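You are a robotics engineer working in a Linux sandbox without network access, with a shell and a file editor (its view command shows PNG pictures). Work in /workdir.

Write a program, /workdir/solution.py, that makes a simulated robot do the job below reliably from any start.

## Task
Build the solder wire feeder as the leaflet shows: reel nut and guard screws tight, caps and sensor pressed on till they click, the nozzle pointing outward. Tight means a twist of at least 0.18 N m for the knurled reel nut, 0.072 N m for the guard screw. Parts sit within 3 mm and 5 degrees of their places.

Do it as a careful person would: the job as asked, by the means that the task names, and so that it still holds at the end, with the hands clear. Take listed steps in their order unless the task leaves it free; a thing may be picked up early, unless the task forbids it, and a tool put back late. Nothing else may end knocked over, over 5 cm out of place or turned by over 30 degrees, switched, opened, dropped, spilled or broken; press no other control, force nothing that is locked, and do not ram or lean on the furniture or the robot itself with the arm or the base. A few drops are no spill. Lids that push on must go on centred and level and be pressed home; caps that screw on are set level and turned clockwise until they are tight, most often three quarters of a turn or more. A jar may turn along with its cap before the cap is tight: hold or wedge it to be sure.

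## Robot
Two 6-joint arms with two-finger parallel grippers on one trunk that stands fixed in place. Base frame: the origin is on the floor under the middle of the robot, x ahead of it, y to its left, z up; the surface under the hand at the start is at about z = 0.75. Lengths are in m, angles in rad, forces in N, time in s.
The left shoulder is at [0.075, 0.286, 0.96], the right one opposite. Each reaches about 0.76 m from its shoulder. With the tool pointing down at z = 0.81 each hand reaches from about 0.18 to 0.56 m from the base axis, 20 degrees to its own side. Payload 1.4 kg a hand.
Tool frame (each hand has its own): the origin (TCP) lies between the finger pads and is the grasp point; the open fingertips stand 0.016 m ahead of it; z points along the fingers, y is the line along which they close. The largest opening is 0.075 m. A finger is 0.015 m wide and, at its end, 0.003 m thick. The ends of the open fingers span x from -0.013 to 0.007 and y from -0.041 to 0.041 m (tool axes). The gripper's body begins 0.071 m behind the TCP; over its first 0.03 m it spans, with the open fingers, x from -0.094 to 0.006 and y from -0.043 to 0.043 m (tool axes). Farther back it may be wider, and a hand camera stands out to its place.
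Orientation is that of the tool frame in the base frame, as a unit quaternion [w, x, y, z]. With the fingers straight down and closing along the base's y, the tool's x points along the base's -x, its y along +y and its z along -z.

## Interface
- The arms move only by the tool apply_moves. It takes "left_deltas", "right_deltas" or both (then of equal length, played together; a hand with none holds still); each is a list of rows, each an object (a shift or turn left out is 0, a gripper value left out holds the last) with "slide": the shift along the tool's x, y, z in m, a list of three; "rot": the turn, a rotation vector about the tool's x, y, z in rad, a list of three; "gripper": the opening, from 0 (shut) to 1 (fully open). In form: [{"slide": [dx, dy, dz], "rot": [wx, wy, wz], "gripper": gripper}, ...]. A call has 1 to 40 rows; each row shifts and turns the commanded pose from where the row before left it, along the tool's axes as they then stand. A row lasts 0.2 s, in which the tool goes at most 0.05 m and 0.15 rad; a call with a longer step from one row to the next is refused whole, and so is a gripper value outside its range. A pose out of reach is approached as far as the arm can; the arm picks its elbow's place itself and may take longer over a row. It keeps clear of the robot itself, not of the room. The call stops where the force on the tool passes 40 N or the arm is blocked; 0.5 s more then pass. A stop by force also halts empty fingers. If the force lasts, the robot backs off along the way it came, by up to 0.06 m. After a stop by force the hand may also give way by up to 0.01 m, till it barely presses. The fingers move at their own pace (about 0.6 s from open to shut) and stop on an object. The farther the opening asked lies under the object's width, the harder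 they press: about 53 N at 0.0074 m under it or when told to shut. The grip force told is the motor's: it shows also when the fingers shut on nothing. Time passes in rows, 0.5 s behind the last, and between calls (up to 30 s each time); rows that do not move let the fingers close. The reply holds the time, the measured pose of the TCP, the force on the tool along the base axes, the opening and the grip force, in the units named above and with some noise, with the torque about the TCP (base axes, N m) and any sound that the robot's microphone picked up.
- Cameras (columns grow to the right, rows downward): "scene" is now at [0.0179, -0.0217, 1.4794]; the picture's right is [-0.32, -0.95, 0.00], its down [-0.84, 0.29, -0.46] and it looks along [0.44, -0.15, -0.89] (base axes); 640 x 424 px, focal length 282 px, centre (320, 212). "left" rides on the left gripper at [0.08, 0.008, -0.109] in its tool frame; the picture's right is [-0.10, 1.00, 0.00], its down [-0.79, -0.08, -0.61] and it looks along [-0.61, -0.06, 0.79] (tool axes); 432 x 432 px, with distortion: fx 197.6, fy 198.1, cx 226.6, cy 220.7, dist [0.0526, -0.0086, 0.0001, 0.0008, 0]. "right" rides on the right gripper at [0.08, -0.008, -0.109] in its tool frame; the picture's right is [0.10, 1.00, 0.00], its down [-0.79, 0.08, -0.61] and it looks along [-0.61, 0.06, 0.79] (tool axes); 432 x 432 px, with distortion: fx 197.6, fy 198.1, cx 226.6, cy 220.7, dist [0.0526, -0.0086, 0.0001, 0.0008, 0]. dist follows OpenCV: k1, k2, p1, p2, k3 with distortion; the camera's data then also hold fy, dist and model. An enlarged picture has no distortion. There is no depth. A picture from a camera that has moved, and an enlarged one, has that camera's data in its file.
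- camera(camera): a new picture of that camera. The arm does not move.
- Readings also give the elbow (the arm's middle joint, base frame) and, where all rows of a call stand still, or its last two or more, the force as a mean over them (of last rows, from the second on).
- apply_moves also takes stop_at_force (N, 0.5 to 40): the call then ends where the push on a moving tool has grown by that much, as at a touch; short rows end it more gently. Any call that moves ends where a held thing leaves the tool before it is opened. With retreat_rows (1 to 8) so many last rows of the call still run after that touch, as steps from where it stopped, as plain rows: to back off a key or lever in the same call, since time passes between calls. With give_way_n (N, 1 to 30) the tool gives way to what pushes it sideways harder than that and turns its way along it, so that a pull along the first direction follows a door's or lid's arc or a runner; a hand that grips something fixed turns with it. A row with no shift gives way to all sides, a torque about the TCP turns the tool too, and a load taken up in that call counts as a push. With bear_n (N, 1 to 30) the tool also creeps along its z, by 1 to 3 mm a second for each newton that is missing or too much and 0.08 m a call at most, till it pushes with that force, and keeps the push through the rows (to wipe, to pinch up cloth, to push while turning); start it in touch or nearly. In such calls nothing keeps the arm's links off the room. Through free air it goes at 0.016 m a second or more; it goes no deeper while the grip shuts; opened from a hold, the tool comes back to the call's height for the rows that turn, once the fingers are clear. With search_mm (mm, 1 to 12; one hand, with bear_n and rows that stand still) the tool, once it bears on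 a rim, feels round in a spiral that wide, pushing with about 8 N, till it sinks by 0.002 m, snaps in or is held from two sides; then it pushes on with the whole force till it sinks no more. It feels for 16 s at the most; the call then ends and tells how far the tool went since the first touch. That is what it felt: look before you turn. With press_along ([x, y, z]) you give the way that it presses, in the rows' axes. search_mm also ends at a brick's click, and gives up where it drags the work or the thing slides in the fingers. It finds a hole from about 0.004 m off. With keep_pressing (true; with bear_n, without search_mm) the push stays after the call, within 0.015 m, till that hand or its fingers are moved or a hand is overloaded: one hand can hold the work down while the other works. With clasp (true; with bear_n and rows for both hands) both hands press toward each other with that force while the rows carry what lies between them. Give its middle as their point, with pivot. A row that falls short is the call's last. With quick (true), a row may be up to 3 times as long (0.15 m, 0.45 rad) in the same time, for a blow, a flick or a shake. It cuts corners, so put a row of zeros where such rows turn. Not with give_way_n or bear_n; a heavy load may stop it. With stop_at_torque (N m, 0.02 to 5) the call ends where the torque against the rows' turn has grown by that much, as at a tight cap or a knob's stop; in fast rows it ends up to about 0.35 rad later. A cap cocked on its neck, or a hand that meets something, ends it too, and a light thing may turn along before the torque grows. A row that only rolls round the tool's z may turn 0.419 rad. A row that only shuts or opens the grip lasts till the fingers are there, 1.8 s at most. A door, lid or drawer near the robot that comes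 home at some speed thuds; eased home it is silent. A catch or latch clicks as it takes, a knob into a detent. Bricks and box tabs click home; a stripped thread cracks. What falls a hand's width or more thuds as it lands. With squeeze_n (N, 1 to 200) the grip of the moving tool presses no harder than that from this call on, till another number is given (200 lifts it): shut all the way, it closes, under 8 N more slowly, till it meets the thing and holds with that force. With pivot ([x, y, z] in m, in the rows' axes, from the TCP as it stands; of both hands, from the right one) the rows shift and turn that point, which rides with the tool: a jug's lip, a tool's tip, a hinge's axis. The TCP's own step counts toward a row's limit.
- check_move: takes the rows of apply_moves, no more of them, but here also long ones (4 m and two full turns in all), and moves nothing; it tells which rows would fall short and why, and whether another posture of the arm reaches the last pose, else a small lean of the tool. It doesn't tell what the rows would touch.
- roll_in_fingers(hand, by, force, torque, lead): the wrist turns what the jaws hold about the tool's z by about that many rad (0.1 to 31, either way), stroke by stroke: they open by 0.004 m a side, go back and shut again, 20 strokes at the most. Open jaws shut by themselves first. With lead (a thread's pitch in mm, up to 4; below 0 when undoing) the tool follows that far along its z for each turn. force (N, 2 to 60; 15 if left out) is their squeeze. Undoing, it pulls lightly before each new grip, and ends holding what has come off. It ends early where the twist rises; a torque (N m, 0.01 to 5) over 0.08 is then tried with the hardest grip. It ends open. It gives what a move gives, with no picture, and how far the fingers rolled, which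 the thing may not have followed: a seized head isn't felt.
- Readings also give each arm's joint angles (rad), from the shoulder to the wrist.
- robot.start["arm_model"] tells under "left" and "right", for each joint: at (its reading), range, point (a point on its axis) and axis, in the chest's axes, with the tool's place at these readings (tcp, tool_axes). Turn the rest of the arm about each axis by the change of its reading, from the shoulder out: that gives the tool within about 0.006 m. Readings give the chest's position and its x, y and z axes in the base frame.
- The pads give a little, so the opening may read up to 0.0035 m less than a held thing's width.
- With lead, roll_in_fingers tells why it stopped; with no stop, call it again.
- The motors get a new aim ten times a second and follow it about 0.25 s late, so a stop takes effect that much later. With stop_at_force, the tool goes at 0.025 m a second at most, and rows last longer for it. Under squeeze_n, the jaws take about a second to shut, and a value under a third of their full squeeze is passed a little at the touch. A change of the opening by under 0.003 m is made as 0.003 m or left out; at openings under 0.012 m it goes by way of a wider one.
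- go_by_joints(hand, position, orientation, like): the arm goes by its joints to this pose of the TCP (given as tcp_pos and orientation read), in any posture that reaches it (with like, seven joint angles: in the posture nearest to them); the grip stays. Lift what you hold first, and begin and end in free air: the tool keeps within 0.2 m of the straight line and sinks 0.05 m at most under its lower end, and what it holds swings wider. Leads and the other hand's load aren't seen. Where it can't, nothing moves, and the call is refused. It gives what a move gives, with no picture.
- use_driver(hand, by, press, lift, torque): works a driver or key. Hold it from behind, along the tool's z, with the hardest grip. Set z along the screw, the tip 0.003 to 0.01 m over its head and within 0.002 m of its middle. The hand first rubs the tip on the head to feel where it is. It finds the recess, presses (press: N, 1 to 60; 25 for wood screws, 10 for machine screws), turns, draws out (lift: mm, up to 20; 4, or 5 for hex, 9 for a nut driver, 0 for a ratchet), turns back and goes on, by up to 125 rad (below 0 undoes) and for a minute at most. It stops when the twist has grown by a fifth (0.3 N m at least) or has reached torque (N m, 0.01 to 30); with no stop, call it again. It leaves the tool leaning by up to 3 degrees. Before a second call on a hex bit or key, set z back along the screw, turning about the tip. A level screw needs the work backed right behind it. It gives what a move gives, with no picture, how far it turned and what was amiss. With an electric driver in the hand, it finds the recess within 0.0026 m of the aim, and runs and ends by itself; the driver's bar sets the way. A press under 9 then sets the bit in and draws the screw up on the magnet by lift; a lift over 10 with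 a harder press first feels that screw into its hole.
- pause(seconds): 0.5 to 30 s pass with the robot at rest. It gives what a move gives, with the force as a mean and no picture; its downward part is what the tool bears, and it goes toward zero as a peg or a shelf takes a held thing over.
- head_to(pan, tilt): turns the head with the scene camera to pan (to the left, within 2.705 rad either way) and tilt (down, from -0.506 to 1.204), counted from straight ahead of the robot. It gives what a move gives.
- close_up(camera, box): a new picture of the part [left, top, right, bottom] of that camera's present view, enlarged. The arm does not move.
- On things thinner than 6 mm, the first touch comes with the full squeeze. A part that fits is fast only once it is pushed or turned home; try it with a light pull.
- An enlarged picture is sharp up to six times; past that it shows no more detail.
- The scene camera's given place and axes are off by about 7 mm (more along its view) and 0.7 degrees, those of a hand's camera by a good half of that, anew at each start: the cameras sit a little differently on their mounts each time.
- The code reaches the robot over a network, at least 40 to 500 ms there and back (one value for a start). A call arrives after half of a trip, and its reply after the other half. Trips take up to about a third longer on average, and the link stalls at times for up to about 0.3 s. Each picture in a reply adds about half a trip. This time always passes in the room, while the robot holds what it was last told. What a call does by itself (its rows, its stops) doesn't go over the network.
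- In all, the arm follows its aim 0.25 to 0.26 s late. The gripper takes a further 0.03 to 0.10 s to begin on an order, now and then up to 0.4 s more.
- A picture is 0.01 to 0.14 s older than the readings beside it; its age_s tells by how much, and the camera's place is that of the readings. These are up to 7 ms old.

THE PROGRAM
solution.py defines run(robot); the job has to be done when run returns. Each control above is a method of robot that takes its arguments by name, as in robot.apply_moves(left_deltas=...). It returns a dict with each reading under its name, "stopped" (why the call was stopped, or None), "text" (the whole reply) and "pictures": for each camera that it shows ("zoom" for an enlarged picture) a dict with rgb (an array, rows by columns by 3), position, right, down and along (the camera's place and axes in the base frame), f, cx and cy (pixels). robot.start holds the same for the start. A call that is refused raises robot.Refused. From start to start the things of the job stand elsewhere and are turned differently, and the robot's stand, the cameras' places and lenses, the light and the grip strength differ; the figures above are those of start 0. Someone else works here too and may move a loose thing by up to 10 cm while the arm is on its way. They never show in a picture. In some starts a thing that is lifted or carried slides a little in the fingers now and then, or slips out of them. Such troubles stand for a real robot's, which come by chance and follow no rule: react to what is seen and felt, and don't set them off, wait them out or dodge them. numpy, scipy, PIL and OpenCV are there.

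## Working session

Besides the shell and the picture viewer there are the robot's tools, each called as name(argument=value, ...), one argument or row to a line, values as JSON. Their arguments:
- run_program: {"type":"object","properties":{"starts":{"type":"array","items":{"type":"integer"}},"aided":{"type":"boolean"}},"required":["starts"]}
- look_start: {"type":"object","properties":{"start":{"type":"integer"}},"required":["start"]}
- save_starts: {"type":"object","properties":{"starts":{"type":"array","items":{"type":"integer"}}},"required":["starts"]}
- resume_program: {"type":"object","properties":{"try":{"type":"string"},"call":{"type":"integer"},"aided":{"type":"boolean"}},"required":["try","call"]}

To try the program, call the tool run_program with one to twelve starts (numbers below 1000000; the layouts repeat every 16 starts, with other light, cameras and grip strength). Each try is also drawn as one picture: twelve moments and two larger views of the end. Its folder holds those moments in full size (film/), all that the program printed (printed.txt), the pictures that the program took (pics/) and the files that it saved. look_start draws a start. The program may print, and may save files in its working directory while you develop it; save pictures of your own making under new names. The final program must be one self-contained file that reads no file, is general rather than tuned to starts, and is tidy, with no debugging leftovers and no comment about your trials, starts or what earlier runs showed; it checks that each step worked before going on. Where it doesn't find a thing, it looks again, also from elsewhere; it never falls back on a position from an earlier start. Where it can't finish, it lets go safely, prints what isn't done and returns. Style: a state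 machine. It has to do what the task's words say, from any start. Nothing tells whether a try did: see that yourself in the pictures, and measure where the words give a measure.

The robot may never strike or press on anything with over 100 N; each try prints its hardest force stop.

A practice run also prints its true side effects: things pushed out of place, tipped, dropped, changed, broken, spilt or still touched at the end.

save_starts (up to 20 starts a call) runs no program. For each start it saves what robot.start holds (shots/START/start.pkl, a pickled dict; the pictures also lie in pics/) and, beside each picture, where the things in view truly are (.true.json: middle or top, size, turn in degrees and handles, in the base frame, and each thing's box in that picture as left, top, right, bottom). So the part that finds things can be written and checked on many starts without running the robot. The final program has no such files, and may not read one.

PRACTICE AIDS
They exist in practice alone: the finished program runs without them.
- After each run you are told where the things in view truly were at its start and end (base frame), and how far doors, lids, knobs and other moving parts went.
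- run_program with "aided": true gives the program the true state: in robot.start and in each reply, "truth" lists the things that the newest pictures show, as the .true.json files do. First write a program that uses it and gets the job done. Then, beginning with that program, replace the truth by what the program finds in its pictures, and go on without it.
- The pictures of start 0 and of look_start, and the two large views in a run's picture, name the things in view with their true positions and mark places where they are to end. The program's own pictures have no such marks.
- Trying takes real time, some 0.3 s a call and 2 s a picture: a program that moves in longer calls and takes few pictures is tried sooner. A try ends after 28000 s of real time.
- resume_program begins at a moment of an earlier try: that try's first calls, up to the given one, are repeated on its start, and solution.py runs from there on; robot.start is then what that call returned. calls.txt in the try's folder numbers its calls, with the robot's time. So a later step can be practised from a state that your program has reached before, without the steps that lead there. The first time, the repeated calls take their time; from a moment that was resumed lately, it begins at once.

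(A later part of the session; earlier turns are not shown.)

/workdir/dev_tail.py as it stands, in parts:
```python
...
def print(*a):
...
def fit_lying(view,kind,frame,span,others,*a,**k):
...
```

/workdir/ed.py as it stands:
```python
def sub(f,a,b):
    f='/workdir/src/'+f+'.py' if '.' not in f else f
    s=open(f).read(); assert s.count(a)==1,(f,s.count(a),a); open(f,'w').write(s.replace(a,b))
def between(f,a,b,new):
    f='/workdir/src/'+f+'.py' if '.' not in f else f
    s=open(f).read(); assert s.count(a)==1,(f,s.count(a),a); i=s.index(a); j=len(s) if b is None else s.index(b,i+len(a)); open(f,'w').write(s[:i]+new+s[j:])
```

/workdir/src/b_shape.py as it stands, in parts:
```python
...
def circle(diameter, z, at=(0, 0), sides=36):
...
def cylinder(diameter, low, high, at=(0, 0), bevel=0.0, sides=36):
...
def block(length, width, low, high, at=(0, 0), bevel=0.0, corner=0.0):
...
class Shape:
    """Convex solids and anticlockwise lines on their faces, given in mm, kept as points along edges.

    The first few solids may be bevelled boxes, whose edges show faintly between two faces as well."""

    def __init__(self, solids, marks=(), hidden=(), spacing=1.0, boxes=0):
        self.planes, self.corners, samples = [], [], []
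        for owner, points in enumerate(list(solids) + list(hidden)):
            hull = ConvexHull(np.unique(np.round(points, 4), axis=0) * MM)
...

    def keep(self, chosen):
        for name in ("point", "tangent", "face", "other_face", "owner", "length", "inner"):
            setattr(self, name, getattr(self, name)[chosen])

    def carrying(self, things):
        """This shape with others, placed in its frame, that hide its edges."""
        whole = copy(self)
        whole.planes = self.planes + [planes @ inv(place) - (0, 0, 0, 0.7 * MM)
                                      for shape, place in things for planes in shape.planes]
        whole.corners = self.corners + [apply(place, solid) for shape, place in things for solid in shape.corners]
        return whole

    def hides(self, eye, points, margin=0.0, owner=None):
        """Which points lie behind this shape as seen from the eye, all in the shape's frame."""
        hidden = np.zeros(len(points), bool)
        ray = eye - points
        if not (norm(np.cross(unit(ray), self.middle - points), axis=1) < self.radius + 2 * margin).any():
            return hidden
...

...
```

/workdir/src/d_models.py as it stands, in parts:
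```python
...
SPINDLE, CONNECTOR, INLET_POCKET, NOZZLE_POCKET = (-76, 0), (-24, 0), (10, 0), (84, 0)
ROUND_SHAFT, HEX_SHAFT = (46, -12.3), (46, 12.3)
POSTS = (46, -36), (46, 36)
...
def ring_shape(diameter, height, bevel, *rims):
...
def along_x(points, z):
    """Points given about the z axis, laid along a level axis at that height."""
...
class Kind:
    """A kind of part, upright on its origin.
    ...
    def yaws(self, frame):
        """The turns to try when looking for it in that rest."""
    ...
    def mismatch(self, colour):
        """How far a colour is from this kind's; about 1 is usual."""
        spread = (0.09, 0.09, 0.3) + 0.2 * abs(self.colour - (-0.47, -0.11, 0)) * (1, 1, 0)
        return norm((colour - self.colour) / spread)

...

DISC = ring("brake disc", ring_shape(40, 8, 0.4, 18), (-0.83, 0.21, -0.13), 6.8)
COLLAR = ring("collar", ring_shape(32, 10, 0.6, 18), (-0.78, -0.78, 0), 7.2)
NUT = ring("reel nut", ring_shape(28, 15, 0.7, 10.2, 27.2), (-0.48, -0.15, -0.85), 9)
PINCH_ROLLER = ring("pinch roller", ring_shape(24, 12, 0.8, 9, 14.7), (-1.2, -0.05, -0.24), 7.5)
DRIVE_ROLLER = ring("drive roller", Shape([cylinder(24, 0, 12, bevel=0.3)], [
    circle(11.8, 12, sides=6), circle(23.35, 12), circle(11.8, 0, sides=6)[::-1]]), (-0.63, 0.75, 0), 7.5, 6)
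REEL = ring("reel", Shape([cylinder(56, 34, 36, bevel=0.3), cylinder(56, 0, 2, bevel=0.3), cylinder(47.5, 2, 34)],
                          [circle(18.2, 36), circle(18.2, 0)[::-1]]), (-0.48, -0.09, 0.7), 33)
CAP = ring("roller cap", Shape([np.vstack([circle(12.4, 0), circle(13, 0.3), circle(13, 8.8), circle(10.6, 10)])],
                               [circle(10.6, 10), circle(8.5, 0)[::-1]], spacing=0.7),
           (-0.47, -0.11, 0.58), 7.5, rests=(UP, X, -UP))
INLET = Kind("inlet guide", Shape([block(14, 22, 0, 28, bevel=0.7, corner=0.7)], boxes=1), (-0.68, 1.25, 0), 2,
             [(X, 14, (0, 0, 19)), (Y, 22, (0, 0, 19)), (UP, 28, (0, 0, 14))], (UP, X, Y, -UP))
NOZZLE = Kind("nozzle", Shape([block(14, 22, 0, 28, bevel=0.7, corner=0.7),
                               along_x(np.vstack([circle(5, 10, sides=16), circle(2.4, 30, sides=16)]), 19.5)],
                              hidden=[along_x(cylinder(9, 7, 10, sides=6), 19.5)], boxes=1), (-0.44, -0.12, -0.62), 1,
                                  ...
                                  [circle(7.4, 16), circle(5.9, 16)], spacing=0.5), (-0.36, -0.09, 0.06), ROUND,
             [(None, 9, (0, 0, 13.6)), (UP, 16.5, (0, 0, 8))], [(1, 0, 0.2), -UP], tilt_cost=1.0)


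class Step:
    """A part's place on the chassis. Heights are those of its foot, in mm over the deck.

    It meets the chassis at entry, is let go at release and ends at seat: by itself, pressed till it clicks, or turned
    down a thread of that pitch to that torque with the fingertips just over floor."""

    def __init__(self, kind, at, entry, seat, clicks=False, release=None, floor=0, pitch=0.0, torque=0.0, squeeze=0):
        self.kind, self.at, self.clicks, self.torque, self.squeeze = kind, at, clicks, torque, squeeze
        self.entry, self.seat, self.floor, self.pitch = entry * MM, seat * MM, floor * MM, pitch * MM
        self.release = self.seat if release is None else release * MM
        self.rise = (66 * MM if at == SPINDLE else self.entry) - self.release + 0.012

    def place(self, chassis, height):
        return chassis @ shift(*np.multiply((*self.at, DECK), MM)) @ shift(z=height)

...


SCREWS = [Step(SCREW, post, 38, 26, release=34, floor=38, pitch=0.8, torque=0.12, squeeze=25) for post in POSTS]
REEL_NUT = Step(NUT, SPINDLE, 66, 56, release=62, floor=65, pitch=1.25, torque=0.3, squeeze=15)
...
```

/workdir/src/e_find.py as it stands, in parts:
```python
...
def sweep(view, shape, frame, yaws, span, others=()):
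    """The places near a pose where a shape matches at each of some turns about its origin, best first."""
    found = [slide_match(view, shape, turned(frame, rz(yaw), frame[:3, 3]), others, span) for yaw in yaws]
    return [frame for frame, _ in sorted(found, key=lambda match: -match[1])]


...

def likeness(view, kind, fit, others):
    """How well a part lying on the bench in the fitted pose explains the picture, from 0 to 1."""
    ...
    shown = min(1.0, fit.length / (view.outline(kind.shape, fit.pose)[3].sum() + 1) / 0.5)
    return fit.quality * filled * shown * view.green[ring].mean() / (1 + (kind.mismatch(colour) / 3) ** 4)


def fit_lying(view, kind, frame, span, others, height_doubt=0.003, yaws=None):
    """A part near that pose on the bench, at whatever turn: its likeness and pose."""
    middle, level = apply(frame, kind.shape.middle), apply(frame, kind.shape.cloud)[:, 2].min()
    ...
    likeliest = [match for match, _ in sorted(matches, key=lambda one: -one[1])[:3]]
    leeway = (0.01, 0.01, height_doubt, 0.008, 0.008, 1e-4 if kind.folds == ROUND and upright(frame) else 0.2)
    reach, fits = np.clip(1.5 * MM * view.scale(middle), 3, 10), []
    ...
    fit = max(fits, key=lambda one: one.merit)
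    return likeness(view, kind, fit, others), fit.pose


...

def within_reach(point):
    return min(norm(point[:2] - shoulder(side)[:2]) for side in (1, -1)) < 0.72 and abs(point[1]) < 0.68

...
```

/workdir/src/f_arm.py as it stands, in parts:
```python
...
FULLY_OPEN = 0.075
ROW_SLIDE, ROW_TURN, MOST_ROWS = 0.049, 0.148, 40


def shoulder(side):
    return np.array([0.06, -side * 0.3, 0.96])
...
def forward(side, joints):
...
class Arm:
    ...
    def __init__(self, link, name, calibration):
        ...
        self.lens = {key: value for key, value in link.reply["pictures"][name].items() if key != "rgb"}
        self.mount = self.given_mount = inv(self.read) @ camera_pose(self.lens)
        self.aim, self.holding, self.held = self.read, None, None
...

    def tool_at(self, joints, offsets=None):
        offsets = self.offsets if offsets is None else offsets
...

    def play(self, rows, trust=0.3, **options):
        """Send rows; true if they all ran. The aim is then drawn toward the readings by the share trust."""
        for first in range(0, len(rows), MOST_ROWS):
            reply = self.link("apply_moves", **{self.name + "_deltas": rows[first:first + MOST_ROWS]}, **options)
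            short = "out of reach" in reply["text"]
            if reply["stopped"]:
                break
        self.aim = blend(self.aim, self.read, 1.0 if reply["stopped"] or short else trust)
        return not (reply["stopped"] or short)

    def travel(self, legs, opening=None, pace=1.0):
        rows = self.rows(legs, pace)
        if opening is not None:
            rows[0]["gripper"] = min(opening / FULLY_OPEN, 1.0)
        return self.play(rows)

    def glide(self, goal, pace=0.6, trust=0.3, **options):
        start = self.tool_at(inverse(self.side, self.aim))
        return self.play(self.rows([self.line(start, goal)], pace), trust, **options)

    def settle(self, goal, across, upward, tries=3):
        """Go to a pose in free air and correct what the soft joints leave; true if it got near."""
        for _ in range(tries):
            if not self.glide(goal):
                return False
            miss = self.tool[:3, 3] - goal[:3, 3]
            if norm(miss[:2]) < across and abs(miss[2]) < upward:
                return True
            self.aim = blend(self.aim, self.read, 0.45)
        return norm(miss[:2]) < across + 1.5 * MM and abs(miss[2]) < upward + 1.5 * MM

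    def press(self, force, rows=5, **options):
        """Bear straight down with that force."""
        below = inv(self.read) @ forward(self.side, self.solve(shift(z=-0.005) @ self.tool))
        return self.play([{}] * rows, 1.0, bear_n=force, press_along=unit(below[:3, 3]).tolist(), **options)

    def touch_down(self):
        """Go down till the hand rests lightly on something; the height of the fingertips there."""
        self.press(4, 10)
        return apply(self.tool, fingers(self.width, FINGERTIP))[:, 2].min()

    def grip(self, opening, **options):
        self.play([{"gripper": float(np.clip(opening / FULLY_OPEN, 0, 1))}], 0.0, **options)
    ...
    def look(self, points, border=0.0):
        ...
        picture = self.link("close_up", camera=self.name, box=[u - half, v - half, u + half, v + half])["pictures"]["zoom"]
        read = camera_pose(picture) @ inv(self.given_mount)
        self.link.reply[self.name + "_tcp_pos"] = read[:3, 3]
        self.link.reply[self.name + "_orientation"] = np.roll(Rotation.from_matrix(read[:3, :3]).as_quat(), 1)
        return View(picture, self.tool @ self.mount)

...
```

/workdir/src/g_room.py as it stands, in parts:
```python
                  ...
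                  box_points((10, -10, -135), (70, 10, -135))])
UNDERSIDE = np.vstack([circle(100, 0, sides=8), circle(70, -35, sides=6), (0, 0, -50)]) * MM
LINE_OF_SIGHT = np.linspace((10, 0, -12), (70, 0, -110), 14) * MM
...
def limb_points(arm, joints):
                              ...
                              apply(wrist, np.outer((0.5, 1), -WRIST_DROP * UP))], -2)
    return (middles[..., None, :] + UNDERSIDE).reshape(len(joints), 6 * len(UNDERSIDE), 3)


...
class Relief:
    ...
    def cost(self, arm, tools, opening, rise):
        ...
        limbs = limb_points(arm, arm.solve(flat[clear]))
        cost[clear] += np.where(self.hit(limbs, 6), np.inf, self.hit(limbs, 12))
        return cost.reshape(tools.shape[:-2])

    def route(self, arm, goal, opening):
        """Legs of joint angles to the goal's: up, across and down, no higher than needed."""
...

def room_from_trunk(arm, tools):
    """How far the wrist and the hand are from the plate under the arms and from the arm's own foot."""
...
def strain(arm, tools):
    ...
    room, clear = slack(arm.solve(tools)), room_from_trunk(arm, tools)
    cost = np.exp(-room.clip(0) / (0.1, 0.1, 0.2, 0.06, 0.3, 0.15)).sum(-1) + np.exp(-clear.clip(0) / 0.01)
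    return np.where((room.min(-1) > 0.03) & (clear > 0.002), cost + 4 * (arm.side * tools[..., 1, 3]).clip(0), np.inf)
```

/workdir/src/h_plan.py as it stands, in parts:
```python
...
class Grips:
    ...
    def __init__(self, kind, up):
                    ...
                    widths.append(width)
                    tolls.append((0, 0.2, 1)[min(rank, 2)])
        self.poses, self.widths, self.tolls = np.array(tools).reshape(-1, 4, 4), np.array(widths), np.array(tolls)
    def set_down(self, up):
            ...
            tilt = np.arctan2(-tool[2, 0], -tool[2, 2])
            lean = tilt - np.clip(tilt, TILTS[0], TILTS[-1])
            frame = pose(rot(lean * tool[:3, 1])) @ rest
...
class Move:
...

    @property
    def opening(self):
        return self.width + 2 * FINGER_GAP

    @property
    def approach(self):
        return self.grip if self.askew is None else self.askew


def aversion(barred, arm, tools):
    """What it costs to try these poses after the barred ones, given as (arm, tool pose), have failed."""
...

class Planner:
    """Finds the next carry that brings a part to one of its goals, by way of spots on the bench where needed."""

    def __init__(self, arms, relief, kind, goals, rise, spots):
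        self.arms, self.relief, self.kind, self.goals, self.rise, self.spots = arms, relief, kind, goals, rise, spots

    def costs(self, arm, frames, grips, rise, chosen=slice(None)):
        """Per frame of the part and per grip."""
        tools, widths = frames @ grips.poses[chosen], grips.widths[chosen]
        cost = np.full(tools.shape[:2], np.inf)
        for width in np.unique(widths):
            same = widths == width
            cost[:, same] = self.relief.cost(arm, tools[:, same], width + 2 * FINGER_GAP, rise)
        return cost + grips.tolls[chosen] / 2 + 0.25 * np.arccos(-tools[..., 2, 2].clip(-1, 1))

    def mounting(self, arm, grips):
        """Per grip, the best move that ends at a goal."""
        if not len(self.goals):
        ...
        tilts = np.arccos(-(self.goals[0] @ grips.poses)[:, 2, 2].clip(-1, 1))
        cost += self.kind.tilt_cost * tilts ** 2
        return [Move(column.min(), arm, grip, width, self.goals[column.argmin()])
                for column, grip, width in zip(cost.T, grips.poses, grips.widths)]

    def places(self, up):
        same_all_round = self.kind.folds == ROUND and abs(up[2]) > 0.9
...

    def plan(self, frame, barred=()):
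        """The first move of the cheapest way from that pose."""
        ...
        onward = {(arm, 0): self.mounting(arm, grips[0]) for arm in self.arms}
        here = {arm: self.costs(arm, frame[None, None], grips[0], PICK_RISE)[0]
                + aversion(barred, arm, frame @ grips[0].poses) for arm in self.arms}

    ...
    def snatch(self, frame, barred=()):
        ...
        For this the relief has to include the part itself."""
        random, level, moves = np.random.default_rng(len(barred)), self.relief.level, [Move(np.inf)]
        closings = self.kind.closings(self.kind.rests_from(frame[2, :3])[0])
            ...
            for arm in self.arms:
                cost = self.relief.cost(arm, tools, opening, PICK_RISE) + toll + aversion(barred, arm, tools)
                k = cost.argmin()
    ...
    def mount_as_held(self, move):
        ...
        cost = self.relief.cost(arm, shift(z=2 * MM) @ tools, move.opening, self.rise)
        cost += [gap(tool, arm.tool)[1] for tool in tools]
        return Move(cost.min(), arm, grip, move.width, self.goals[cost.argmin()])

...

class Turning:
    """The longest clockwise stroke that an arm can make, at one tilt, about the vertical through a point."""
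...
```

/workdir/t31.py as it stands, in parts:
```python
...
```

```bash
cd /workdir && export OMP_NUM_THREADS=1; for r in 49 50 58 60; do python lg.py 021_start$r 0 1000 | grep -B7 "seated" | grep " at \|seated" | awk '/ at /{a=$0} /seated/{print a " || " $0}' | cut -c1-150 | head -12; done; python t31.py 021_start58:306,307 021_start50:253,254,642,643
```

```text
45 at [-0.4 0.5 -0.6] [-0.2 -0.2 0.1] [2.5 0.4 5.7] || 50 seated 1.00 [0.2 0.3 0] [0.3 -0.7 0.4]
66 at [0.5 -0.4 -0.3] [0 -0.3 0] [-2.1 -0.4 -0.7] || 71 seated 0.98 [0.6 -0.1 -0.7] [0.3 1.3 -0.5]
84 at [0.3 0.3 -1.4] [0 -0.2 -0.2] [-3.9 -2.1 14.3] || 89 seated 0.84 [-0.2 -0.1 -0.1] [0 0.1 0]
104 at [2.2 -1.2 -1] [-0.8 -1 -0.4] [-8.1 -1.3 11.4] || 109 seated 0.88 [-0.2 0.1 -0.2] [0 0.2 -0.2]
202 at [-0.5 0.5 -0.8] [-0.6 -0.6 0.1] [-1.5 1.4 12.4] || 207 seated 0.81 [0.2 0.1 0.6] [0.1 -0.3 0.5]
87 at [0.1 -0.3 -0.5] [0 0.1 0.1] [2 0.8 10.2] || 92 seated 0.99 [0.2 0.3 -0.1] [-0.2 0.1 -0.5]
109 at [1.5 0.4 -1.6] [0.1 0 -0.1] [-0.2 -0.3 4.5] || 114 seated 0.93 [0.5 -0.1 -1.1] [-0.2 2 0.5]
126 at [-0.6 0.5 0.9] [-0.1 -0.1 0] [3.8 1.3 8.1] || 131 seated 0.75 [-0.4 0 1.5] [-0.1 0.2 0]
143 at [0 0.4 1.5] [0.7 0 0] [8.5 1.2 10.2] || 148 seated 0.84 [-0.4 -0.1 2.4] [0.3 0.4 0.1]
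192 at [0.8 -0.9 0] [-0.1 -0.1 0] [0 0.7 5.1] || 197 seated 0.77 [0.2 0 0.7] [-0.2 -0.5 -0.2]
211 at [1.2 -0.2 0.5] [-0.1 0 0] [-0.4 0.1 2] || 216 seated 0.87 [0.3 0.3 0] [0.1 0.1 0.1]
231 at [1 0.2 1.1] [0.1 -0.2 0.1] [0.9 -0.9 0.7] || 236 seated 0.83 [0.3 -1.2 -0.4] [-1.2 -0.1 0]
249 at [0.4 -0.2 -1.4] [-0.2 -0.1 0.1] [0.3 0.5 4.8] || 254 seated 0.90 [0.4 0 -1.2] [0 -0.3 0.1]
315 at [-17 19.2 0.7] [3.4 -1.5 1.9] [-1.9 0 0.6] || 320 seated 0.24 [-0.1 -0.8 -5.1] [0.1 -0.1 0]
436 at [39.6 -10.5 0.4] [-2.8 -27 -3.9] [0 -0.5 0.3] || 441 seated 0.24 [0.3 0.1 12.1] [-0.1 0.1 0]
579 at [0.7 -0.6 0.7] [-0.2 -0.2 -0.1] [-0.4 2.5 4.9] || 584 seated 1.00 [0.2 -0.1 0.7] [0.2 0.1 2.1]
599 at [1.2 -1.3 -0.5] [-0.8 1.1 -0.3] [0 0.3 1.5] || 604 seated 0.83 [-0.1 -0.3 0.9] [0.2 0.3 -0.6]
94 at [-0.9 0.8 0.6] [0 0 0.1] [4 0.3 6.2] || 99 seated 0.99 [-0.1 0.4 0.1] [-1.2 -0.7 -0.3]
126 at [0.7 1.2 -1.6] [0.2 0.1 0.2] [0.8 1.8 2.8] || 131 seated 0.89 [-0.8 0 -3.5] [-0.1 -0.4 -0.1]
147 at [1.8 0.5 -1] [-0.2 -0.2 0] [2.7 2.3 12] || 152 seated 0.77 [0.2 -0.6 1.3] [-0.1 0.1 0]
167 at [2.1 -0.5 -0.5] [-1.1 -1.1 0.1] [-1.8 2.8 12] || 172 seated 0.91 [0.3 -0.3 2.4] [0 0.1 0.1]
220 apply_moves {} -> stopped in row 1 (right hand): the force on the tool passed its limit at 40 N (the readings are from after the stop) || 223 seat
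238 at [-0.1 1.4 -0.8] [0 0 0.2] [0.9 -0.1 0.7] || 243 seated 0.88 [0.5 0.1 -0.8] [0.4 -0.4 0.2]
284 at [1.6 0.8 -1.2] [0.1 0 -0.1] [-4.6 -2.5 1.6] || 289 seated 0.85 [0.6 0.1 -0.9] [-0.4 0.4 -0.2]
302 at [0.4 0.4 -3.9] [0.3 0 -0.2] [-1.7 -0.7 0.7] || 307 seated 0.93 [-0.3 -2.6 -0.8] [1.3 -1 -0.2]
324 at [0.7 0.4 -2.2] [0 -0.2 0] [0.9 -0.4 1.1] || 329 seated 0.95 [-0.1 0 -3.3] [0.1 -0.1 0]
343 at [0.4 0.8 -1.6] [0.4 -0.3 0.1] [-1.5 -1.4 2.8] || 348 seated 1.00 [0 -0.1 -3] [-0.2 0 -0.2]
343 at [0.4 0.8 -1.6] [0.4 -0.3 0.1] [-1.5 -1.4 2.8] || 427 seated 0.95 [-0.1 0.4 -0.3] [-0.6 -0.3 0]
343 at [0.4 0.8 -1.6] [0.4 -0.3 0.1] [-1.5 -1.4 2.8] || 505 seated 0.88 [-0.3 -0.2 -0.4] [0.3 -0.1 0]
47 at [0 1.3 -0.2] [0.4 0.5 0.2] [-0.7 -0.6 6.2] || 52 seated 1.00 [0 0.4 -0.5] [0.3 0 0.1]
67 at [-1.6 0.4 -0.9] [0.2 0.8 0.1] [1 -0.2 7.1] || 72 seated 0.95 [0.1 -0.1 -1.3] [0.8 0.4 -0.1]
85 at [-1.8 1 1.7] [0.5 0.3 -0.1] [-1.4 -0.6 10.5] || 90 seated 0.69 [-0.3 1.4 1.4] [-0.2 0 0.2]
105 at [-0.2 1.3 -0.2] [0.3 -0.2 0.2] [-0.6 1.8 11.2] || 110 seated 0.87 [0.2 -0.7 0.9] [0 0.1 0.1]
267 at [-1.4 1 -2] [0.2 -0.1 0.2] [1.8 3.6 19.3] || 272 seated 0.78 [0 -0.1 -0.5] [-0.1 -0.1 0.7]
351 at [-0.5 1.5 0.3] [0.3 -0.4 0.2] [0.1 0.2 1.5] || 356 seated 0.88 [0.4 0.3 -1.6] [0.3 0 -0.1]
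390 at [-1.6 0.5 0.4] [0.1 0.3 0] [-0.1 -0.7 2.5] || 395 seated 0.86 [0.1 0.5 0.9] [0.3 -0.3 0.7]
407 at [-0.9 0.2 -0.4] [0.1 -0.1 0.1] [-0.2 0.5 2.3] || 412 seated 0.96 [1.5 -0.9 1.4] [-0.6 1 0.6]
460 at [1.6 3 1.8] [1.1 -1.1 0.3] [-1.5 0.4 5.1] || 465 seated 0.63 [-0.1 0.1 0.7] [-0.2 1 0]
515 at [-1.3 1.7 -2] [3.2 1.1 -1] [-0.1 -0.1 1.2] || 520 seated 0.92 [0.5 -0.3 -2.7] [-0.4 0.3 0]
515 at [-1.3 1.7 -2] [3.2 1.1 -1] [-0.1 -0.1 1.2] || 658 seated 0.92 [0 0.4 -1.8] [-1 -0.2 0]
673 at [-0.2 0.8 -1] [0 -0.2 -0.2] [3.8 1.6 7.7] || 678 seated 1.00 [-0.3 -1.3 1.5] [0.7 -0.4 0]
```

View /workdir/tmp/a.png

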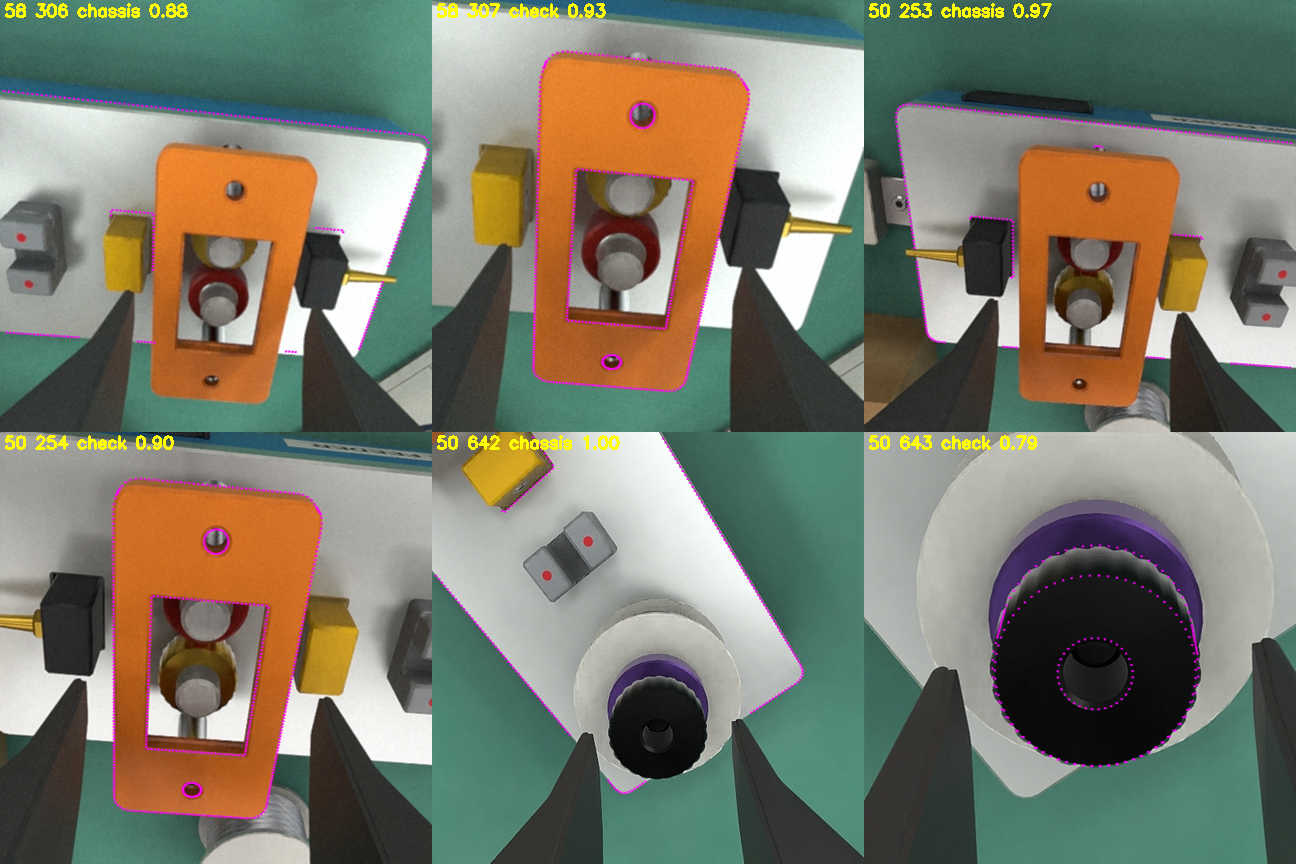

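```bash
cd /workdir && ls shots/0/pics; python -c "
import json,glob
d=json.load(open(glob.glob('shots/0/pics/*scene*true.json')[0]))
print(type(d)); 
for x in (d if isinstance(d,list) else d.get('things',d))[:4]: print(x)
print([x.get('name') for x in (d if isinstance(d,list) else d.get('things',d))])
"; cat t18.py; cat t28.py | head -30
```

```text
000_left.json
000_left.png
000_left.true.json
000_right.json
000_right.png
000_right.true.json
000_scene.json
000_scene.png
000_scene.true.json
<class 'dict'>
{'name': 'feeder chassis', 'centre': [0.345, -0.157, 0.806], 'size': [0.23, 0.096, 0.112], 'yaw': 57.0, 'tilt': 0, 'foot_top_z': [0.75, 0.862], 'box': [281, 191, 370, 244]}
{'name': 'brake disc', 'centre': [0.265, 0.023, 0.754], 'size': [0.04, 0.04, 0.008], 'yaw': 34.0, 'tilt': 0, 'foot_top_z': [0.75, 0.758], 'box': [264, 258, 280, 273]}
{'name': 'solder wire reel', 'centre': [0.506, -0.242, 0.768], 'size': [0.056, 0.056, 0.036], 'yaw': 106.0, 'tilt': 0, 'foot_top_z': [0.75, 0.786]}
{'name': 'reel collar', 'centre': [0.51, -0.09, 0.755], 'size': [0.032, 0.032, 0.01], 'yaw': -80.0, 'tilt': 0, 'foot_top_z': [0.75, 0.76], 'box': [282, 176, 293, 186]}
['feeder chassis', 'brake disc', 'solder wire reel', 'reel collar', 'drive roller', 'pinch roller', 'inlet guide', 'outlet nozzle', 'roller guard', 'knurled reel nut', 'roller cap', 'roller cap', 'wire sensor', 'guard screw', 'electric cross screwdriver', 'way bar (green end pushed in: it drives in; red: o']
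from dv import *
import time,sys
W=pickle.load(open('tmp/worlds.pkl','rb')); K={k.name:k for k in KINDS}
class R: start=pickle.load(open('shots/15/start.pkl','rb'))
L=Link(R); arms=[Arm(L,h,Calibration()) for h in SIDES]
def desc(arm,T): 
    q=arm.solve(T); return '%s t%d r%d'%(arm.name[0],round(degrees(np.arctan2(-T[2,0],-T[2,2]))),degrees(q[5]))
if __name__=='__main__':
  for st in map(int,sys.argv[1:]) if sys.argv[1:] else W:
    w=W[st]; C=w['chassis']; loose=[[K[n],T] for n,T in w['parts']]; fixed=[(CHASSIS,C),(TOOL_STAND,w['stand']),(TRUNK,TRUNK_POSE)]; out=[]; done={}; t0=time.time()
    for step in STEPS:
        if step in done:
            rel=Relief(.75,slabs_of([f for f in fixed if f is not done[step]]+[(k.shape,T) for k,T in loose])+w['clutter'])
            t=max((Turning(a,rel,step.place(C,step.floor)[:3,3],step.kind.holds[0][1],tl) for a,tl in product(arms,TILTS)),key=lambda o:o.worth)
            out.append('turn %s%d t%d'%(t.arm.name[0],degrees(t.span),round(degrees(np.arctan2(-t.tool[2,0],-t.tool[2,2]))))); continue
        c=[p for p in loose if p[0] is step.kind]
        if not c: out.append(step.kind.name+' MISSING'); continue
        p=c[0]; txt=''
        for n in range(4):
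            rel=Relief(.75,slabs_of(fixed+[(k.shape,T) for k,T in loose if T is not p[1]])+w['clutter'])
            p[1]=rel.grounded(p[0].shape,p[1]); m=Planner(arms,rel,step.kind,step.goals(C),step.rise,free_spots(rel,w['bench'],step.kind.shape.radius)).plan(p[1])
            if m.cost==np.inf: txt+=' NO PLAN'; break
            txt+=' [%.1f %s>%s]'%(m.cost,desc(m.arm,p[1]@m.grip),desc(m.arm,m.goal@m.grip)[2:])
            if m.rest is None: break
            p[1]=m.rest
        loose=[q for q in loose if q is not p]; fixed.append((step.kind.shape,step.place(C,step.release))); done[step]=fixed[-1]
        if n or m.cost>3 or sys.argv[1:]: out.append(step.kind.name[-6:]+txt)
    print(st,'%.0fs'%(time.time()-t0),'; '.join(out))
from t18 import *
ims=[]
def why(rel,arm,T,w,rise):
    s=np.maximum(strain(arm,T),strain(arm,shift(z=rise)@T))==np.inf
    f=np.array([rel.hit(apply(t,fingers(x+2*FINGER_GAP)),1) for t,x in zip(T,w)]); b=rel.hit(apply(T,BODY),6); l=rel.hit(limb_points(arm,arm.solve(T)),6)
    c=Counter('s' if a else ('f'*int(ff)+'b'*int(bb)+'l'*int(ll) or 'ok') for a,ff,bb,ll in zip(s,f,b,l)); return dict(c)
for st in map(int,sys.argv[1:]) if sys.argv[1:] else W:
    w=W[st]; C=w['chassis']; loose=[[K[n],T] for n,T in w['parts']]; fixed=[(CHASSIS,C),(TOOL_STAND,w['stand']),(TRUNK,TRUNK_POSE)]
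    for step in dict.fromkeys(STEPS):
        c=[p for p in loose if p[0] is step.kind]
        if not c: continue
        p=c[0]
        rel=Relief(.75,slabs_of(fixed+[(k.shape,T) for k,T in loose if T is not p[1]])+w['clutter'])
        P=Planner(arms,rel,step.kind,step.goals(C),step.rise,free_spots(rel,w['bench'],step.kind.shape.radius)); p[1]=rel.grounded(p[0].shape,p[1]); m=P.plan(p[1])
        if m.cost==np.inf:
            t0=time.time(); P.relief=Relief(.75,slabs_of(fixed+[(k.shape,T) for k,T in loose])+w['clutter']); m=P.snatch(p[1]); P.relief=rel
            print('SNATCH %.1f %.0fs'%(m.cost,time.time()-t0), '' if m.arm is None else (desc(m.arm,p[1]@m.askew),degrees(gap(m.askew,m.grip)[1]),m.width,(p[1]@m.askew)[:3,1],p[1][:3,2]))
            g=Grips(step.kind,step.kind.rests_from(p[1][2,:3])[0])
            print(st,step.kind.name,p[1][:3,3]*1000,[why(rel,a,p[1]@g.poses,g.widths,PICK_RISE) for a in arms],'mount',[int(sum(m.cost<9 for m in P.mounting(a,g))) for a in arms])
            h=rel.layers[1]; im=cv2.applyColorMap(np.uint8(np.sqrt(((h-.75)/.25).clip(0,1))*255),cv2.COLORMAP_VIRIDIS)[...,::-1].copy()
            for s in p[0].shape.corners: cv2.polylines(im,[cv2.convexHull(np.int32((apply(p[1],s)[:,:2]-rel.CORNER)*1000)[:,::-1].copy())],True,(255,60,60),2)
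            i,j=np.int32((p[1][:2,3]-rel.CORNER)*1000); im=im[max(i-140,0):i+140,max(j-140,0):j+140][::-1,::-1].copy(); cv2.putText(im,'%d %s'%(st,step.kind.name),(4,16),0,.55,(255,255,255),2); ims.append(im)
        loose=[q for q in loose if q is not p]; fixed.append((step.kind.shape,step.place(C,step.release)))
sheet(ims,5)
```

```bash
cd /workdir && cp -r src tmp/src_021 && cat > p1.py <<'E'
from ed import *
# ---- shapes
sub('b_shape','''    def keep(self, chosen):
        for name in ("point", "tangent", "face", "other_face", "owner", "length", "inner"):
''','''    def keep(self, chosen):
        for name in self.SAMPLES:
''')
sub('b_shape','''well."""

    def __init__''','''well."""

    SAMPLES = "point", "tangent", "face", "other_face", "owner", "length", "inner"

    def __init__''')
between('b_shape','    def carrying(self, things):','    def hides(','''    def carrying(self, things):
        """This shape joined with others that are placed in its frame."""
        whole = copy(self)
        for shape, place in things:
            ways = [way @ place[:3, :3].T for way in (shape.tangent, shape.face, shape.other_face)]
            owner = np.where(shape.owner < 0, -1, shape.owner + len(whole.planes))
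            for name, added in zip(self.SAMPLES, (apply(place, shape.point), *ways, owner, shape.length, shape.inner)):
                setattr(whole, name, np.concatenate([getattr(whole, name), added]))
            whole.planes = whole.planes + [planes @ inv(place) for planes in shape.planes]
            whole.corners = whole.corners + [apply(place, solid) for solid in shape.corners]
        return whole

''')
# ---- models
sub('d_models','ring_shape(40, 8, 0.4, 18)','ring_shape(40.2, 8, 0.4, 18)')
sub('d_models','ring_shape(32, 10, 0.6, 18)','ring_shape(32.2, 10, 0.6, 18)')
sub('d_models','ring_shape(28, 15, 0.7, 10.2, 27.2)','ring_shape(27.7, 15, 0.7, 10.2, 26.9)')
sub('d_models','''Shape([cylinder(24, 0, 12, bevel=0.3)], [
    circle(11.8, 12, sides=6), circle(23.35, 12),''','''Shape([cylinder(23.7, 0, 12, bevel=0.3)], [
    circle(11.8, 12, sides=6), circle(23.05, 12),''')
sub('d_models','''circle(12.4, 0), circle(13, 0.3), circle(13, 8.8), circle(10.6, 10)])],
                               [circle(10.6, 10),''','''circle(12.6, 0), circle(13.2, 0.3), circle(13.2, 8.9), circle(10.8, 10.1)])],
                               [circle(10.8, 10.1),''')
sub('d_models','''INLET = Kind("inlet guide", Shape([block(14, 22, 0, 28, bevel=0.7, corner=0.7)], boxes=1), (-0.68, 1.25, 0), 2,
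''','''INLET = Kind("inlet guide", Shape([block(14, 22, 0, 28, bevel=0.7, corner=0.7)],
                                  [along_x(circle(diameter, side * 7)[::side], 19.5)
                                   for diameter, side in product((7.2, 2.5), (1, -1))], boxes=1), (-0.68, 1.25, 0), 2,
''')
sub('d_models','''[(None, 9, (0, 0, 13.6)), (UP, 16.5, (0, 0, 8))], [(1, 0, 0.2), -UP], tilt_cost=1.0)''','''[(None, 9, (0, 0, 14.6)), (UP, 16.5, (0, 0, 8))], [(1, 0, 0.2), -UP], tilt_cost=0.6)''')
between('d_models','class Step:','    def place(','''class Step:
    """A part's place on the chassis. Heights are those of its foot, in mm over the deck.

    It meets the chassis at entry, where it may be off by play, is let go at release and ends at seat: by itself,
    pressed till it clicks, or turned down a thread of that pitch to that torque with the fingertips just over floor."""

    def __init__(self, kind, at, entry, seat, play=1.8, clicks=False, release=None, floor=0, pitch=0.0, torque=0.0,
                 squeeze=0):
        self.kind, self.at, self.clicks, self.torque, self.squeeze = kind, at, clicks, torque, squeeze
        self.entry, self.seat, self.play, self.floor, self.pitch = np.multiply((entry, seat, play, floor, pitch), MM)
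        self.release = self.seat if release is None else release * MM
        self.rise = (66 * MM if at == SPINDLE else self.entry) - self.release + 0.012 + min(kind.shape.high[0], 0.014)

''')
between('d_models','SCREWS = [',None,'''SCREWS = [Step(SCREW, post, 38, 26, 1.1, release=31.5, floor=38, pitch=0.8, torque=0.12, squeeze=25) for post in POSTS]
REEL_NUT = Step(NUT, SPINDLE, 66, 56, 1.2, release=63, floor=65, pitch=1.25, torque=0.3, squeeze=15)
# The leaflet's order. A threaded part comes up twice: to be set on and to be tightened.
STEPS = [Step(PINCH_ROLLER, ROUND_SHAFT, 23.5, 4), Step(DRIVE_ROLLER, HEX_SHAFT, 23.5, 4, 1.2),
         Step(CAP, ROUND_SHAFT, 23.5, 16.5, 1.3, clicks=True), Step(CAP, HEX_SHAFT, 23.5, 16.5, 1.3, clicks=True),
         Step(SENSOR, CONNECTOR, 8, 0, 1.0, clicks=True), Step(INLET, INLET_POCKET, 0, -8),
         Step(NOZZLE, NOZZLE_POCKET, 0, -8), Step(GUARD, (46, 0), 32.5, 30, 1.0), *SCREWS, *SCREWS,
         Step(DISC, SPINDLE, 54.5, 2), Step(REEL, SPINDLE, 54.5, 10), Step(COLLAR, SPINDLE, 54.5, 46),
         REEL_NUT, REEL_NUT]
''')
sub('d_models','''        spread = (0.09, 0.09, 0.3) + 0.2 * abs(self.colour - (-0.47, -0.11, 0)) * (1, 1, 0)
        return norm((colour - self.colour) / spread)''','''        spread = (0.09, 0.09, 0.3) + 0.2 * abs(self.colour - (-0.47, -0.11, 0)) * (1, 1, 0)
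        return norm((colour - self.colour) / spread)''')
# ---- finding
sub('e_find','''def likeness(view, kind, fit, others):''','''def likeness(view, kind, fit, others, leniency):''')
sub('e_find','''(kind.mismatch(colour) / 3) ** 4)''','''(kind.mismatch(colour) / leniency) ** 4)''')
sub('e_find','''def fit_lying(view, kind, frame, span, others, height_doubt=0.003, yaws=None):
    """A part near that pose on the bench, at whatever turn: its likeness and pose."""''','''def fit_lying(view, kind, frame, span, others, leniency=3):
    """A part near that pose on the bench, at whatever turn: its likeness, with that leniency on colour, and pose."""''')
sub('e_find','''others, span)
               for yaw in (kind.yaws(frame) if yaws is None else yaws)]''','''others, span) for yaw in kind.yaws(frame)]''')
sub('e_find','(0.01, 0.01, height_doubt, 0.008','(0.01, 0.01, 0.003, 0.008')
sub('e_find','return likeness(view, kind, fit, others), fit.pose','return likeness(view, kind, fit, others, leniency), fit.pose')
sub('e_find','''def within_reach(point):''','''def tempered(view, shape, fitted, expected, doubt):
    """A fitted pose, slid along the line of sight toward an expected one: a small thing's size tells its distance badly."""
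    ray, miss = apply(fitted, shape.middle) - view.eye, apply(expected, shape.middle) - apply(fitted, shape.middle)
    blur, way = norm(ray) * 0.2 * MM / shape.radius, unit(ray)
    doubt += 0.6 * norm(np.cross(miss, way))
    return shift(*way * (miss @ way) * blur ** 2 / (blur ** 2 + doubt ** 2)) @ fitted


def within_reach(point):''')
# ---- arm
sub('f_arm','''ROW_SLIDE, ROW_TURN, MOST_ROWS = 0.049, 0.148, 40
''','''ROW_SLIDE, ROW_TURN, MOST_ROWS = 0.049, 0.148, 40
STILL = [{}, {}]
FLEX = 0.18 * MM
''')
sub('f_arm','self.mount = self.given_mount = inv(self.read)','self.mount = inv(self.read)')
sub('f_arm','''    def tool_at(self''','''    @property
    def aimed(self):
        return self.tool_at(inverse(self.side, self.aim))

    @property
    def push(self):
        """How hard the hand bears down."""
        return self.reading("ft_force")[2]

    def tool_at(self''')
between('f_arm','    def play(self, rows','    def grip(self','''    def play(self, rows, trust=0.3, **options):
        """Send rows; true if nothing hindered them. The aim is then drawn toward the readings by the share trust."""
        for first in range(0, len(rows), MOST_ROWS):
            reply = self.link("apply_moves", **{self.name + "_deltas": rows[first:first + MOST_ROWS]}, **options)
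            if reply["stopped"]:
                self.aim = self.read
                return False
            if "out of reach" in reply["text"] or "leant on" in reply["text"]:
                for row in reversed(rows[first + MOST_ROWS:]):
                    self.aim = self.aim @ inv(pose(rot(row.get("rot", (0, 0, 0))), row.get("slide", 0)))
                return False
        self.trust(trust)
        return True

    def trust(self, share):
        """Take that share of the gap between aim and readings for the soft joints' doing, to be made up from now on."""
        self.aim = pose(blend(self.aim, self.read, share / 3)[:3, :3], blend(self.aim, self.read, share)[:3, 3])

    def travel(self, legs, opening=None, pace=1.0):
        rows = self.rows(legs, pace)
        if opening is not None:
            rows[0]["gripper"] = min(opening / FULLY_OPEN, 1.0)
        return self.play(rows + STILL)

    def glide(self, goal, pace=0.6, trust=0.3):
        return self.play(self.rows([self.line(self.aimed, goal)], pace) + STILL, trust)

    def settle(self, goal, across, upward, tries=3):
        """Go to a pose in free air and correct what the soft joints leave; true if it got near."""
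        for _ in range(tries):
            if not self.glide(goal):
                return False
            miss = self.tool[:3, 3] - goal[:3, 3]
            if norm(miss[:2]) < across and abs(miss[2]) < upward:
                return True
            self.trust(0.45)
        return norm(miss[:2]) < across + 2 * MM and abs(miss[2]) < upward + 2.5 * MM

    def press(self, force, rows=5):
        """Bear straight down with that force; the aim follows the hand."""
        down = unit((forward(self.side, self.solve(shift(z=-0.005) @ self.tool)) - self.read)[:3, 3])
        if self.play([{}] * rows, 0.0, bear_n=force, press_along=(down @ self.aim[:3, :3]).tolist()):
            self.aim = shift(*down * ((self.read - self.aim)[:3, 3] @ down + MM)) @ self.aim

    def touch_down(self):
        """Go down till the hand rests lightly on something; the height of the fingertips there."""
        self.press(4, 8)
        return apply(self.tool, fingers(self.width, FINGERTIP))[:, 2].min()

    def is_held_down(self):
        """Whether a light pull upward meets resistance."""
        start = shift(z=FLEX * self.push) @ self.tool
        self.glide(shift(z=6 * MM) @ start, 0.1, 0.0)
        lag = start[2, 3] + 6 * MM - self.tool[2, 3]
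        print("  pull", lag, self.reading("ft_force"))
        self.glide(start, 0.1, 0.0)
        return 2 * lag / MM - pull > 8

''')
sub('f_arm','''        lag = start[2, 3] + 6 * MM - self.tool[2, 3]
''','''        lag, pull = start[2, 3] + 6 * MM - self.tool[2, 3], -self.push
''')
sub('f_arm','2 * lag / MM - pull > 8','2 * lag / MM + pull > 8')
between('f_arm','        read = camera_pose(picture) @','        return View(picture','')
# ---- room
sub('g_room','''UNDERSIDE = np''','''WRIST_MOTOR = np.vstack([along_x(circle(74, x, sides=10), -74) for x in (45, 65, 85, 105)]) * MM
UNDERSIDE = np''')
sub('g_room','''    return (middles[..., None, :] + UNDERSIDE).reshape(len(joints), 6 * len(UNDERSIDE), 3)
''','''    undersides = (middles[..., None, :] + UNDERSIDE).reshape(len(joints), 6 * len(UNDERSIDE), 3)
    return np.hstack([undersides, apply(wrist, WRIST_MOTOR)])
''')
sub('g_room','np.where(self.hit(limbs, 6), np.inf, self.hit(limbs, 12))','np.where(self.hit(limbs, 12), np.inf, self.hit(limbs, 24))')
between('g_room','    def route(self','def room_from_trunk','''    def roomy(self, tool, opening):
        """That opening, made wider if the fingers stay well clear of everything at that pose."""
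        wider = np.minimum(opening + np.array([10, 5]) * MM, FULLY_OPEN)
        return next((one for one in wider if not self.hit(apply(shift(z=4 * MM) @ tool, fingers(one)), 6)), opening)

    def route(self, arm, goal, opening):
        """Legs of joint angles to the goal's: up, across and down, no higher and no farther drawn in than needed."""
        ends, best = np.array([arm.joints, goal]), (np.inf, None)
        load = apply(arm.held, arm.holding.shape.point[::5]) if arm.holding else np.zeros((0, 3))
        hand = np.vstack([fingers(opening), load])
        drawn_in = np.c_[ends[:, 0], [PARKED[1:5]] * 2, ends[:, 5]]
        for stops, height in product(([], [1], [0], [0, 1]), self.level + np.array([0, 0.06, 0.085, 0.11, 0.14, 0.17, 0.2])):
            up, down = (ascent(arm, end, height) for end in ends)
            corners = [up[-1], *drawn_in[stops], down[-1]]
            across = np.vstack([np.linspace(a, b, 30) for a, b in zip(corners, corners[1:])])
            legs, hits = [up, across, down[::-1]], 0
            for leg, margins in zip(legs, ((1, 6, 6), (12, 24, 24), (1, 6, 6))):
                tools = arm.tool_at(leg)
                for points, margin in zip((apply(tools, hand), apply(tools, BODY), limb_points(arm, leg)), margins):
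                    hits += self.hit(points, margin).sum() + 20 * self.hit(points, 1).sum()
            best = min(best, (hits, [leg for leg in legs if np.ptp(leg, axis=0).max() > 0.015] or legs[1:2]),
                       key=lambda one: one[0])
            if not hits:
                break
        return best[1]


def ascent(arm, joints, height):
    """Joint angles on the way straight up from these toward that height, as far as the elbow stays bent."""
    tool = arm.tool_at(joints)
    way = arm.line(tool, shift(z=max(height - tool[2, 3], 0)) @ tool)
    way[0] = joints
    return way[way[:, 2] >= min(joints[2], 0.6)]


''')
sub('g_room','''    cost = np.exp(-room.clip(0) / (0.1, 0.1, 0.2, 0.06, 0.3, 0.15)).sum(-1) + np.exp(-clear.clip(0) / 0.01)
''','''    cost = np.exp(-room.clip(0) / (0.1, 0.1, 0.2, 0.06, 0.3, 0.15)) @ (1, 1, 3, 1, 1, 1) + np.exp(-clear.clip(0) / 0.01)
''')
# ---- plan
sub('h_plan','''                    tolls.append((0, 0.2, 1)[min(rank, 2)])''','''                    tolls.append((0, 0.2, 1)[min(rank, 2)] + 4 * (kind is SCREW) * max(tilt - 0.35, 0))''')
sub('h_plan','''            lean = tilt - np.clip(tilt, TILTS[0], TILTS[-1])''','''            lean = tilt - np.clip(tilt, TILTS[0], max(TILTS[-1], 0.7 + tool[2, 3] / 0.15))''')
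between('h_plan','def aversion(','    def costs(','''class Planner:
    """Finds the next carry that brings a part to one of its goals, by way of spots on the bench where needed.

    barred lists the poses, as (arm, tool pose), at which something has gone wrong."""

    def __init__(self, arms, relief, kind, goals, rise, spots, barred=()):
        self.arms, self.relief, self.kind, self.goals, self.rise = arms, relief, kind, goals, rise
        self.spots, self.barred = spots, barred

    def cost(self, arm, tools, opening, rise):
        cost = self.relief.cost(arm, tools, opening, rise)
        for other, tool in self.barred:
            alike = (norm(tools[..., :3, 3] - tool[:3, 3], axis=-1) < 0.02) & (norm(tools - tool, axis=(-2, -1)) < 0.5)
            cost += 1.5 * alike * (other is arm)
        return cost

''')
s=open('src/h_plan.py').read(); a=s.index('    def costs('); b=s.index('class Turning')
s=s[:a]+s[a:b].replace('self.relief.cost(','self.cost(').replace(', barred=()','').replace(' + aversion(barred, arm, tools)','').replace('len(barred)','len(self.barred)')+s[b:]
open('src/h_plan.py','w').write(s)
sub('h_plan','''PICK_RISE)[0]
                + aversion(barred, arm, frame @ grips[0].poses) for arm''','''PICK_RISE)[0] for arm''')
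sub('h_plan','''        cost += self.kind.tilt_cost * tilts ** 2
''','''        cost += self.kind.tilt_cost * tilts ** 2 + self.want_of_turn(cost)
''')
sub('h_plan','''    def places(self, up):''','''    def want_of_turn(self, cost):
        """What it costs at each goal that the hand can't turn on clockwise from there, as the nut needs."""
        return (self.kind is NUT) * np.mean([np.roll(cost, k, axis=0) > 3 for k in range(1, 10)], axis=0) * 3

    def places(self, up):''')
sub('h_plan','''        cost += [gap(tool, arm.tool)[1] for tool in tools]
''','''        cost += self.want_of_turn(cost) + [gap(tool, arm.tool)[1] for tool in tools]
''')
E
python p1.py && sed -n '/^class Planner/,/def places/p' src/h_plan.py
```

```text
class Planner:
    """Finds the next carry that brings a part to one of its goals, by way of spots on the bench where needed.

    barred lists the poses, as (arm, tool pose), at which something has gone wrong."""

    def __init__(self, arms, relief, kind, goals, rise, spots, barred=()):
        self.arms, self.relief, self.kind, self.goals, self.rise = arms, relief, kind, goals, rise
        self.spots, self.barred = spots, barred

    def cost(self, arm, tools, opening, rise):
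        cost = self.relief.cost(arm, tools, opening, rise)
        for other, tool in self.barred:
            alike = (norm(tools[..., :3, 3] - tool[:3, 3], axis=-1) < 0.02) & (norm(tools - tool, axis=(-2, -1)) < 0.5)
            cost += 1.5 * alike * (other is arm)
        return cost

    def costs(self, arm, frames, grips, rise, chosen=slice(None)):
        """Per frame of the part and per grip."""
        tools, widths = frames @ grips.poses[chosen], grips.widths[chosen]
        cost = np.full(tools.shape[:2], np.inf)
        for width in np.unique(widths):
            same = widths == width
            cost[:, same] = self.cost(arm, tools[:, same], width + 2 * FINGER_GAP, rise)
        return cost + grips.tolls[chosen] / 2 + 0.25 * np.arccos(-tools[..., 2, 2].clip(-1, 1))

    def mounting(self, arm, grips):
        """Per grip, the best move that ends at a goal."""
        if not len(self.goals):
            return [Move(np.inf)] * len(grips.poses)
        cost = self.costs(arm, self.goals[:, None], grips, self.rise)
        tilts = np.arccos(-(self.goals[0] @ grips.poses)[:, 2, 2].clip(-1, 1))
        cost += self.kind.tilt_cost * tilts ** 2 + self.want_of_turn(cost)
        return [Move(column.min(), arm, grip, width, self.goals[column.argmin()])
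                for column, grip, width in zip(cost.T, grips.poses, grips.widths)]

    def want_of_turn(self, cost):
        """What it costs at each goal that the hand can't turn on clockwise from there, as the nut needs."""
        return (self.kind is NUT) * np.mean([np.roll(cost, k, axis=0) > 3 for k in range(1, 10)], axis=0) * 3

    def places(self, up):
```

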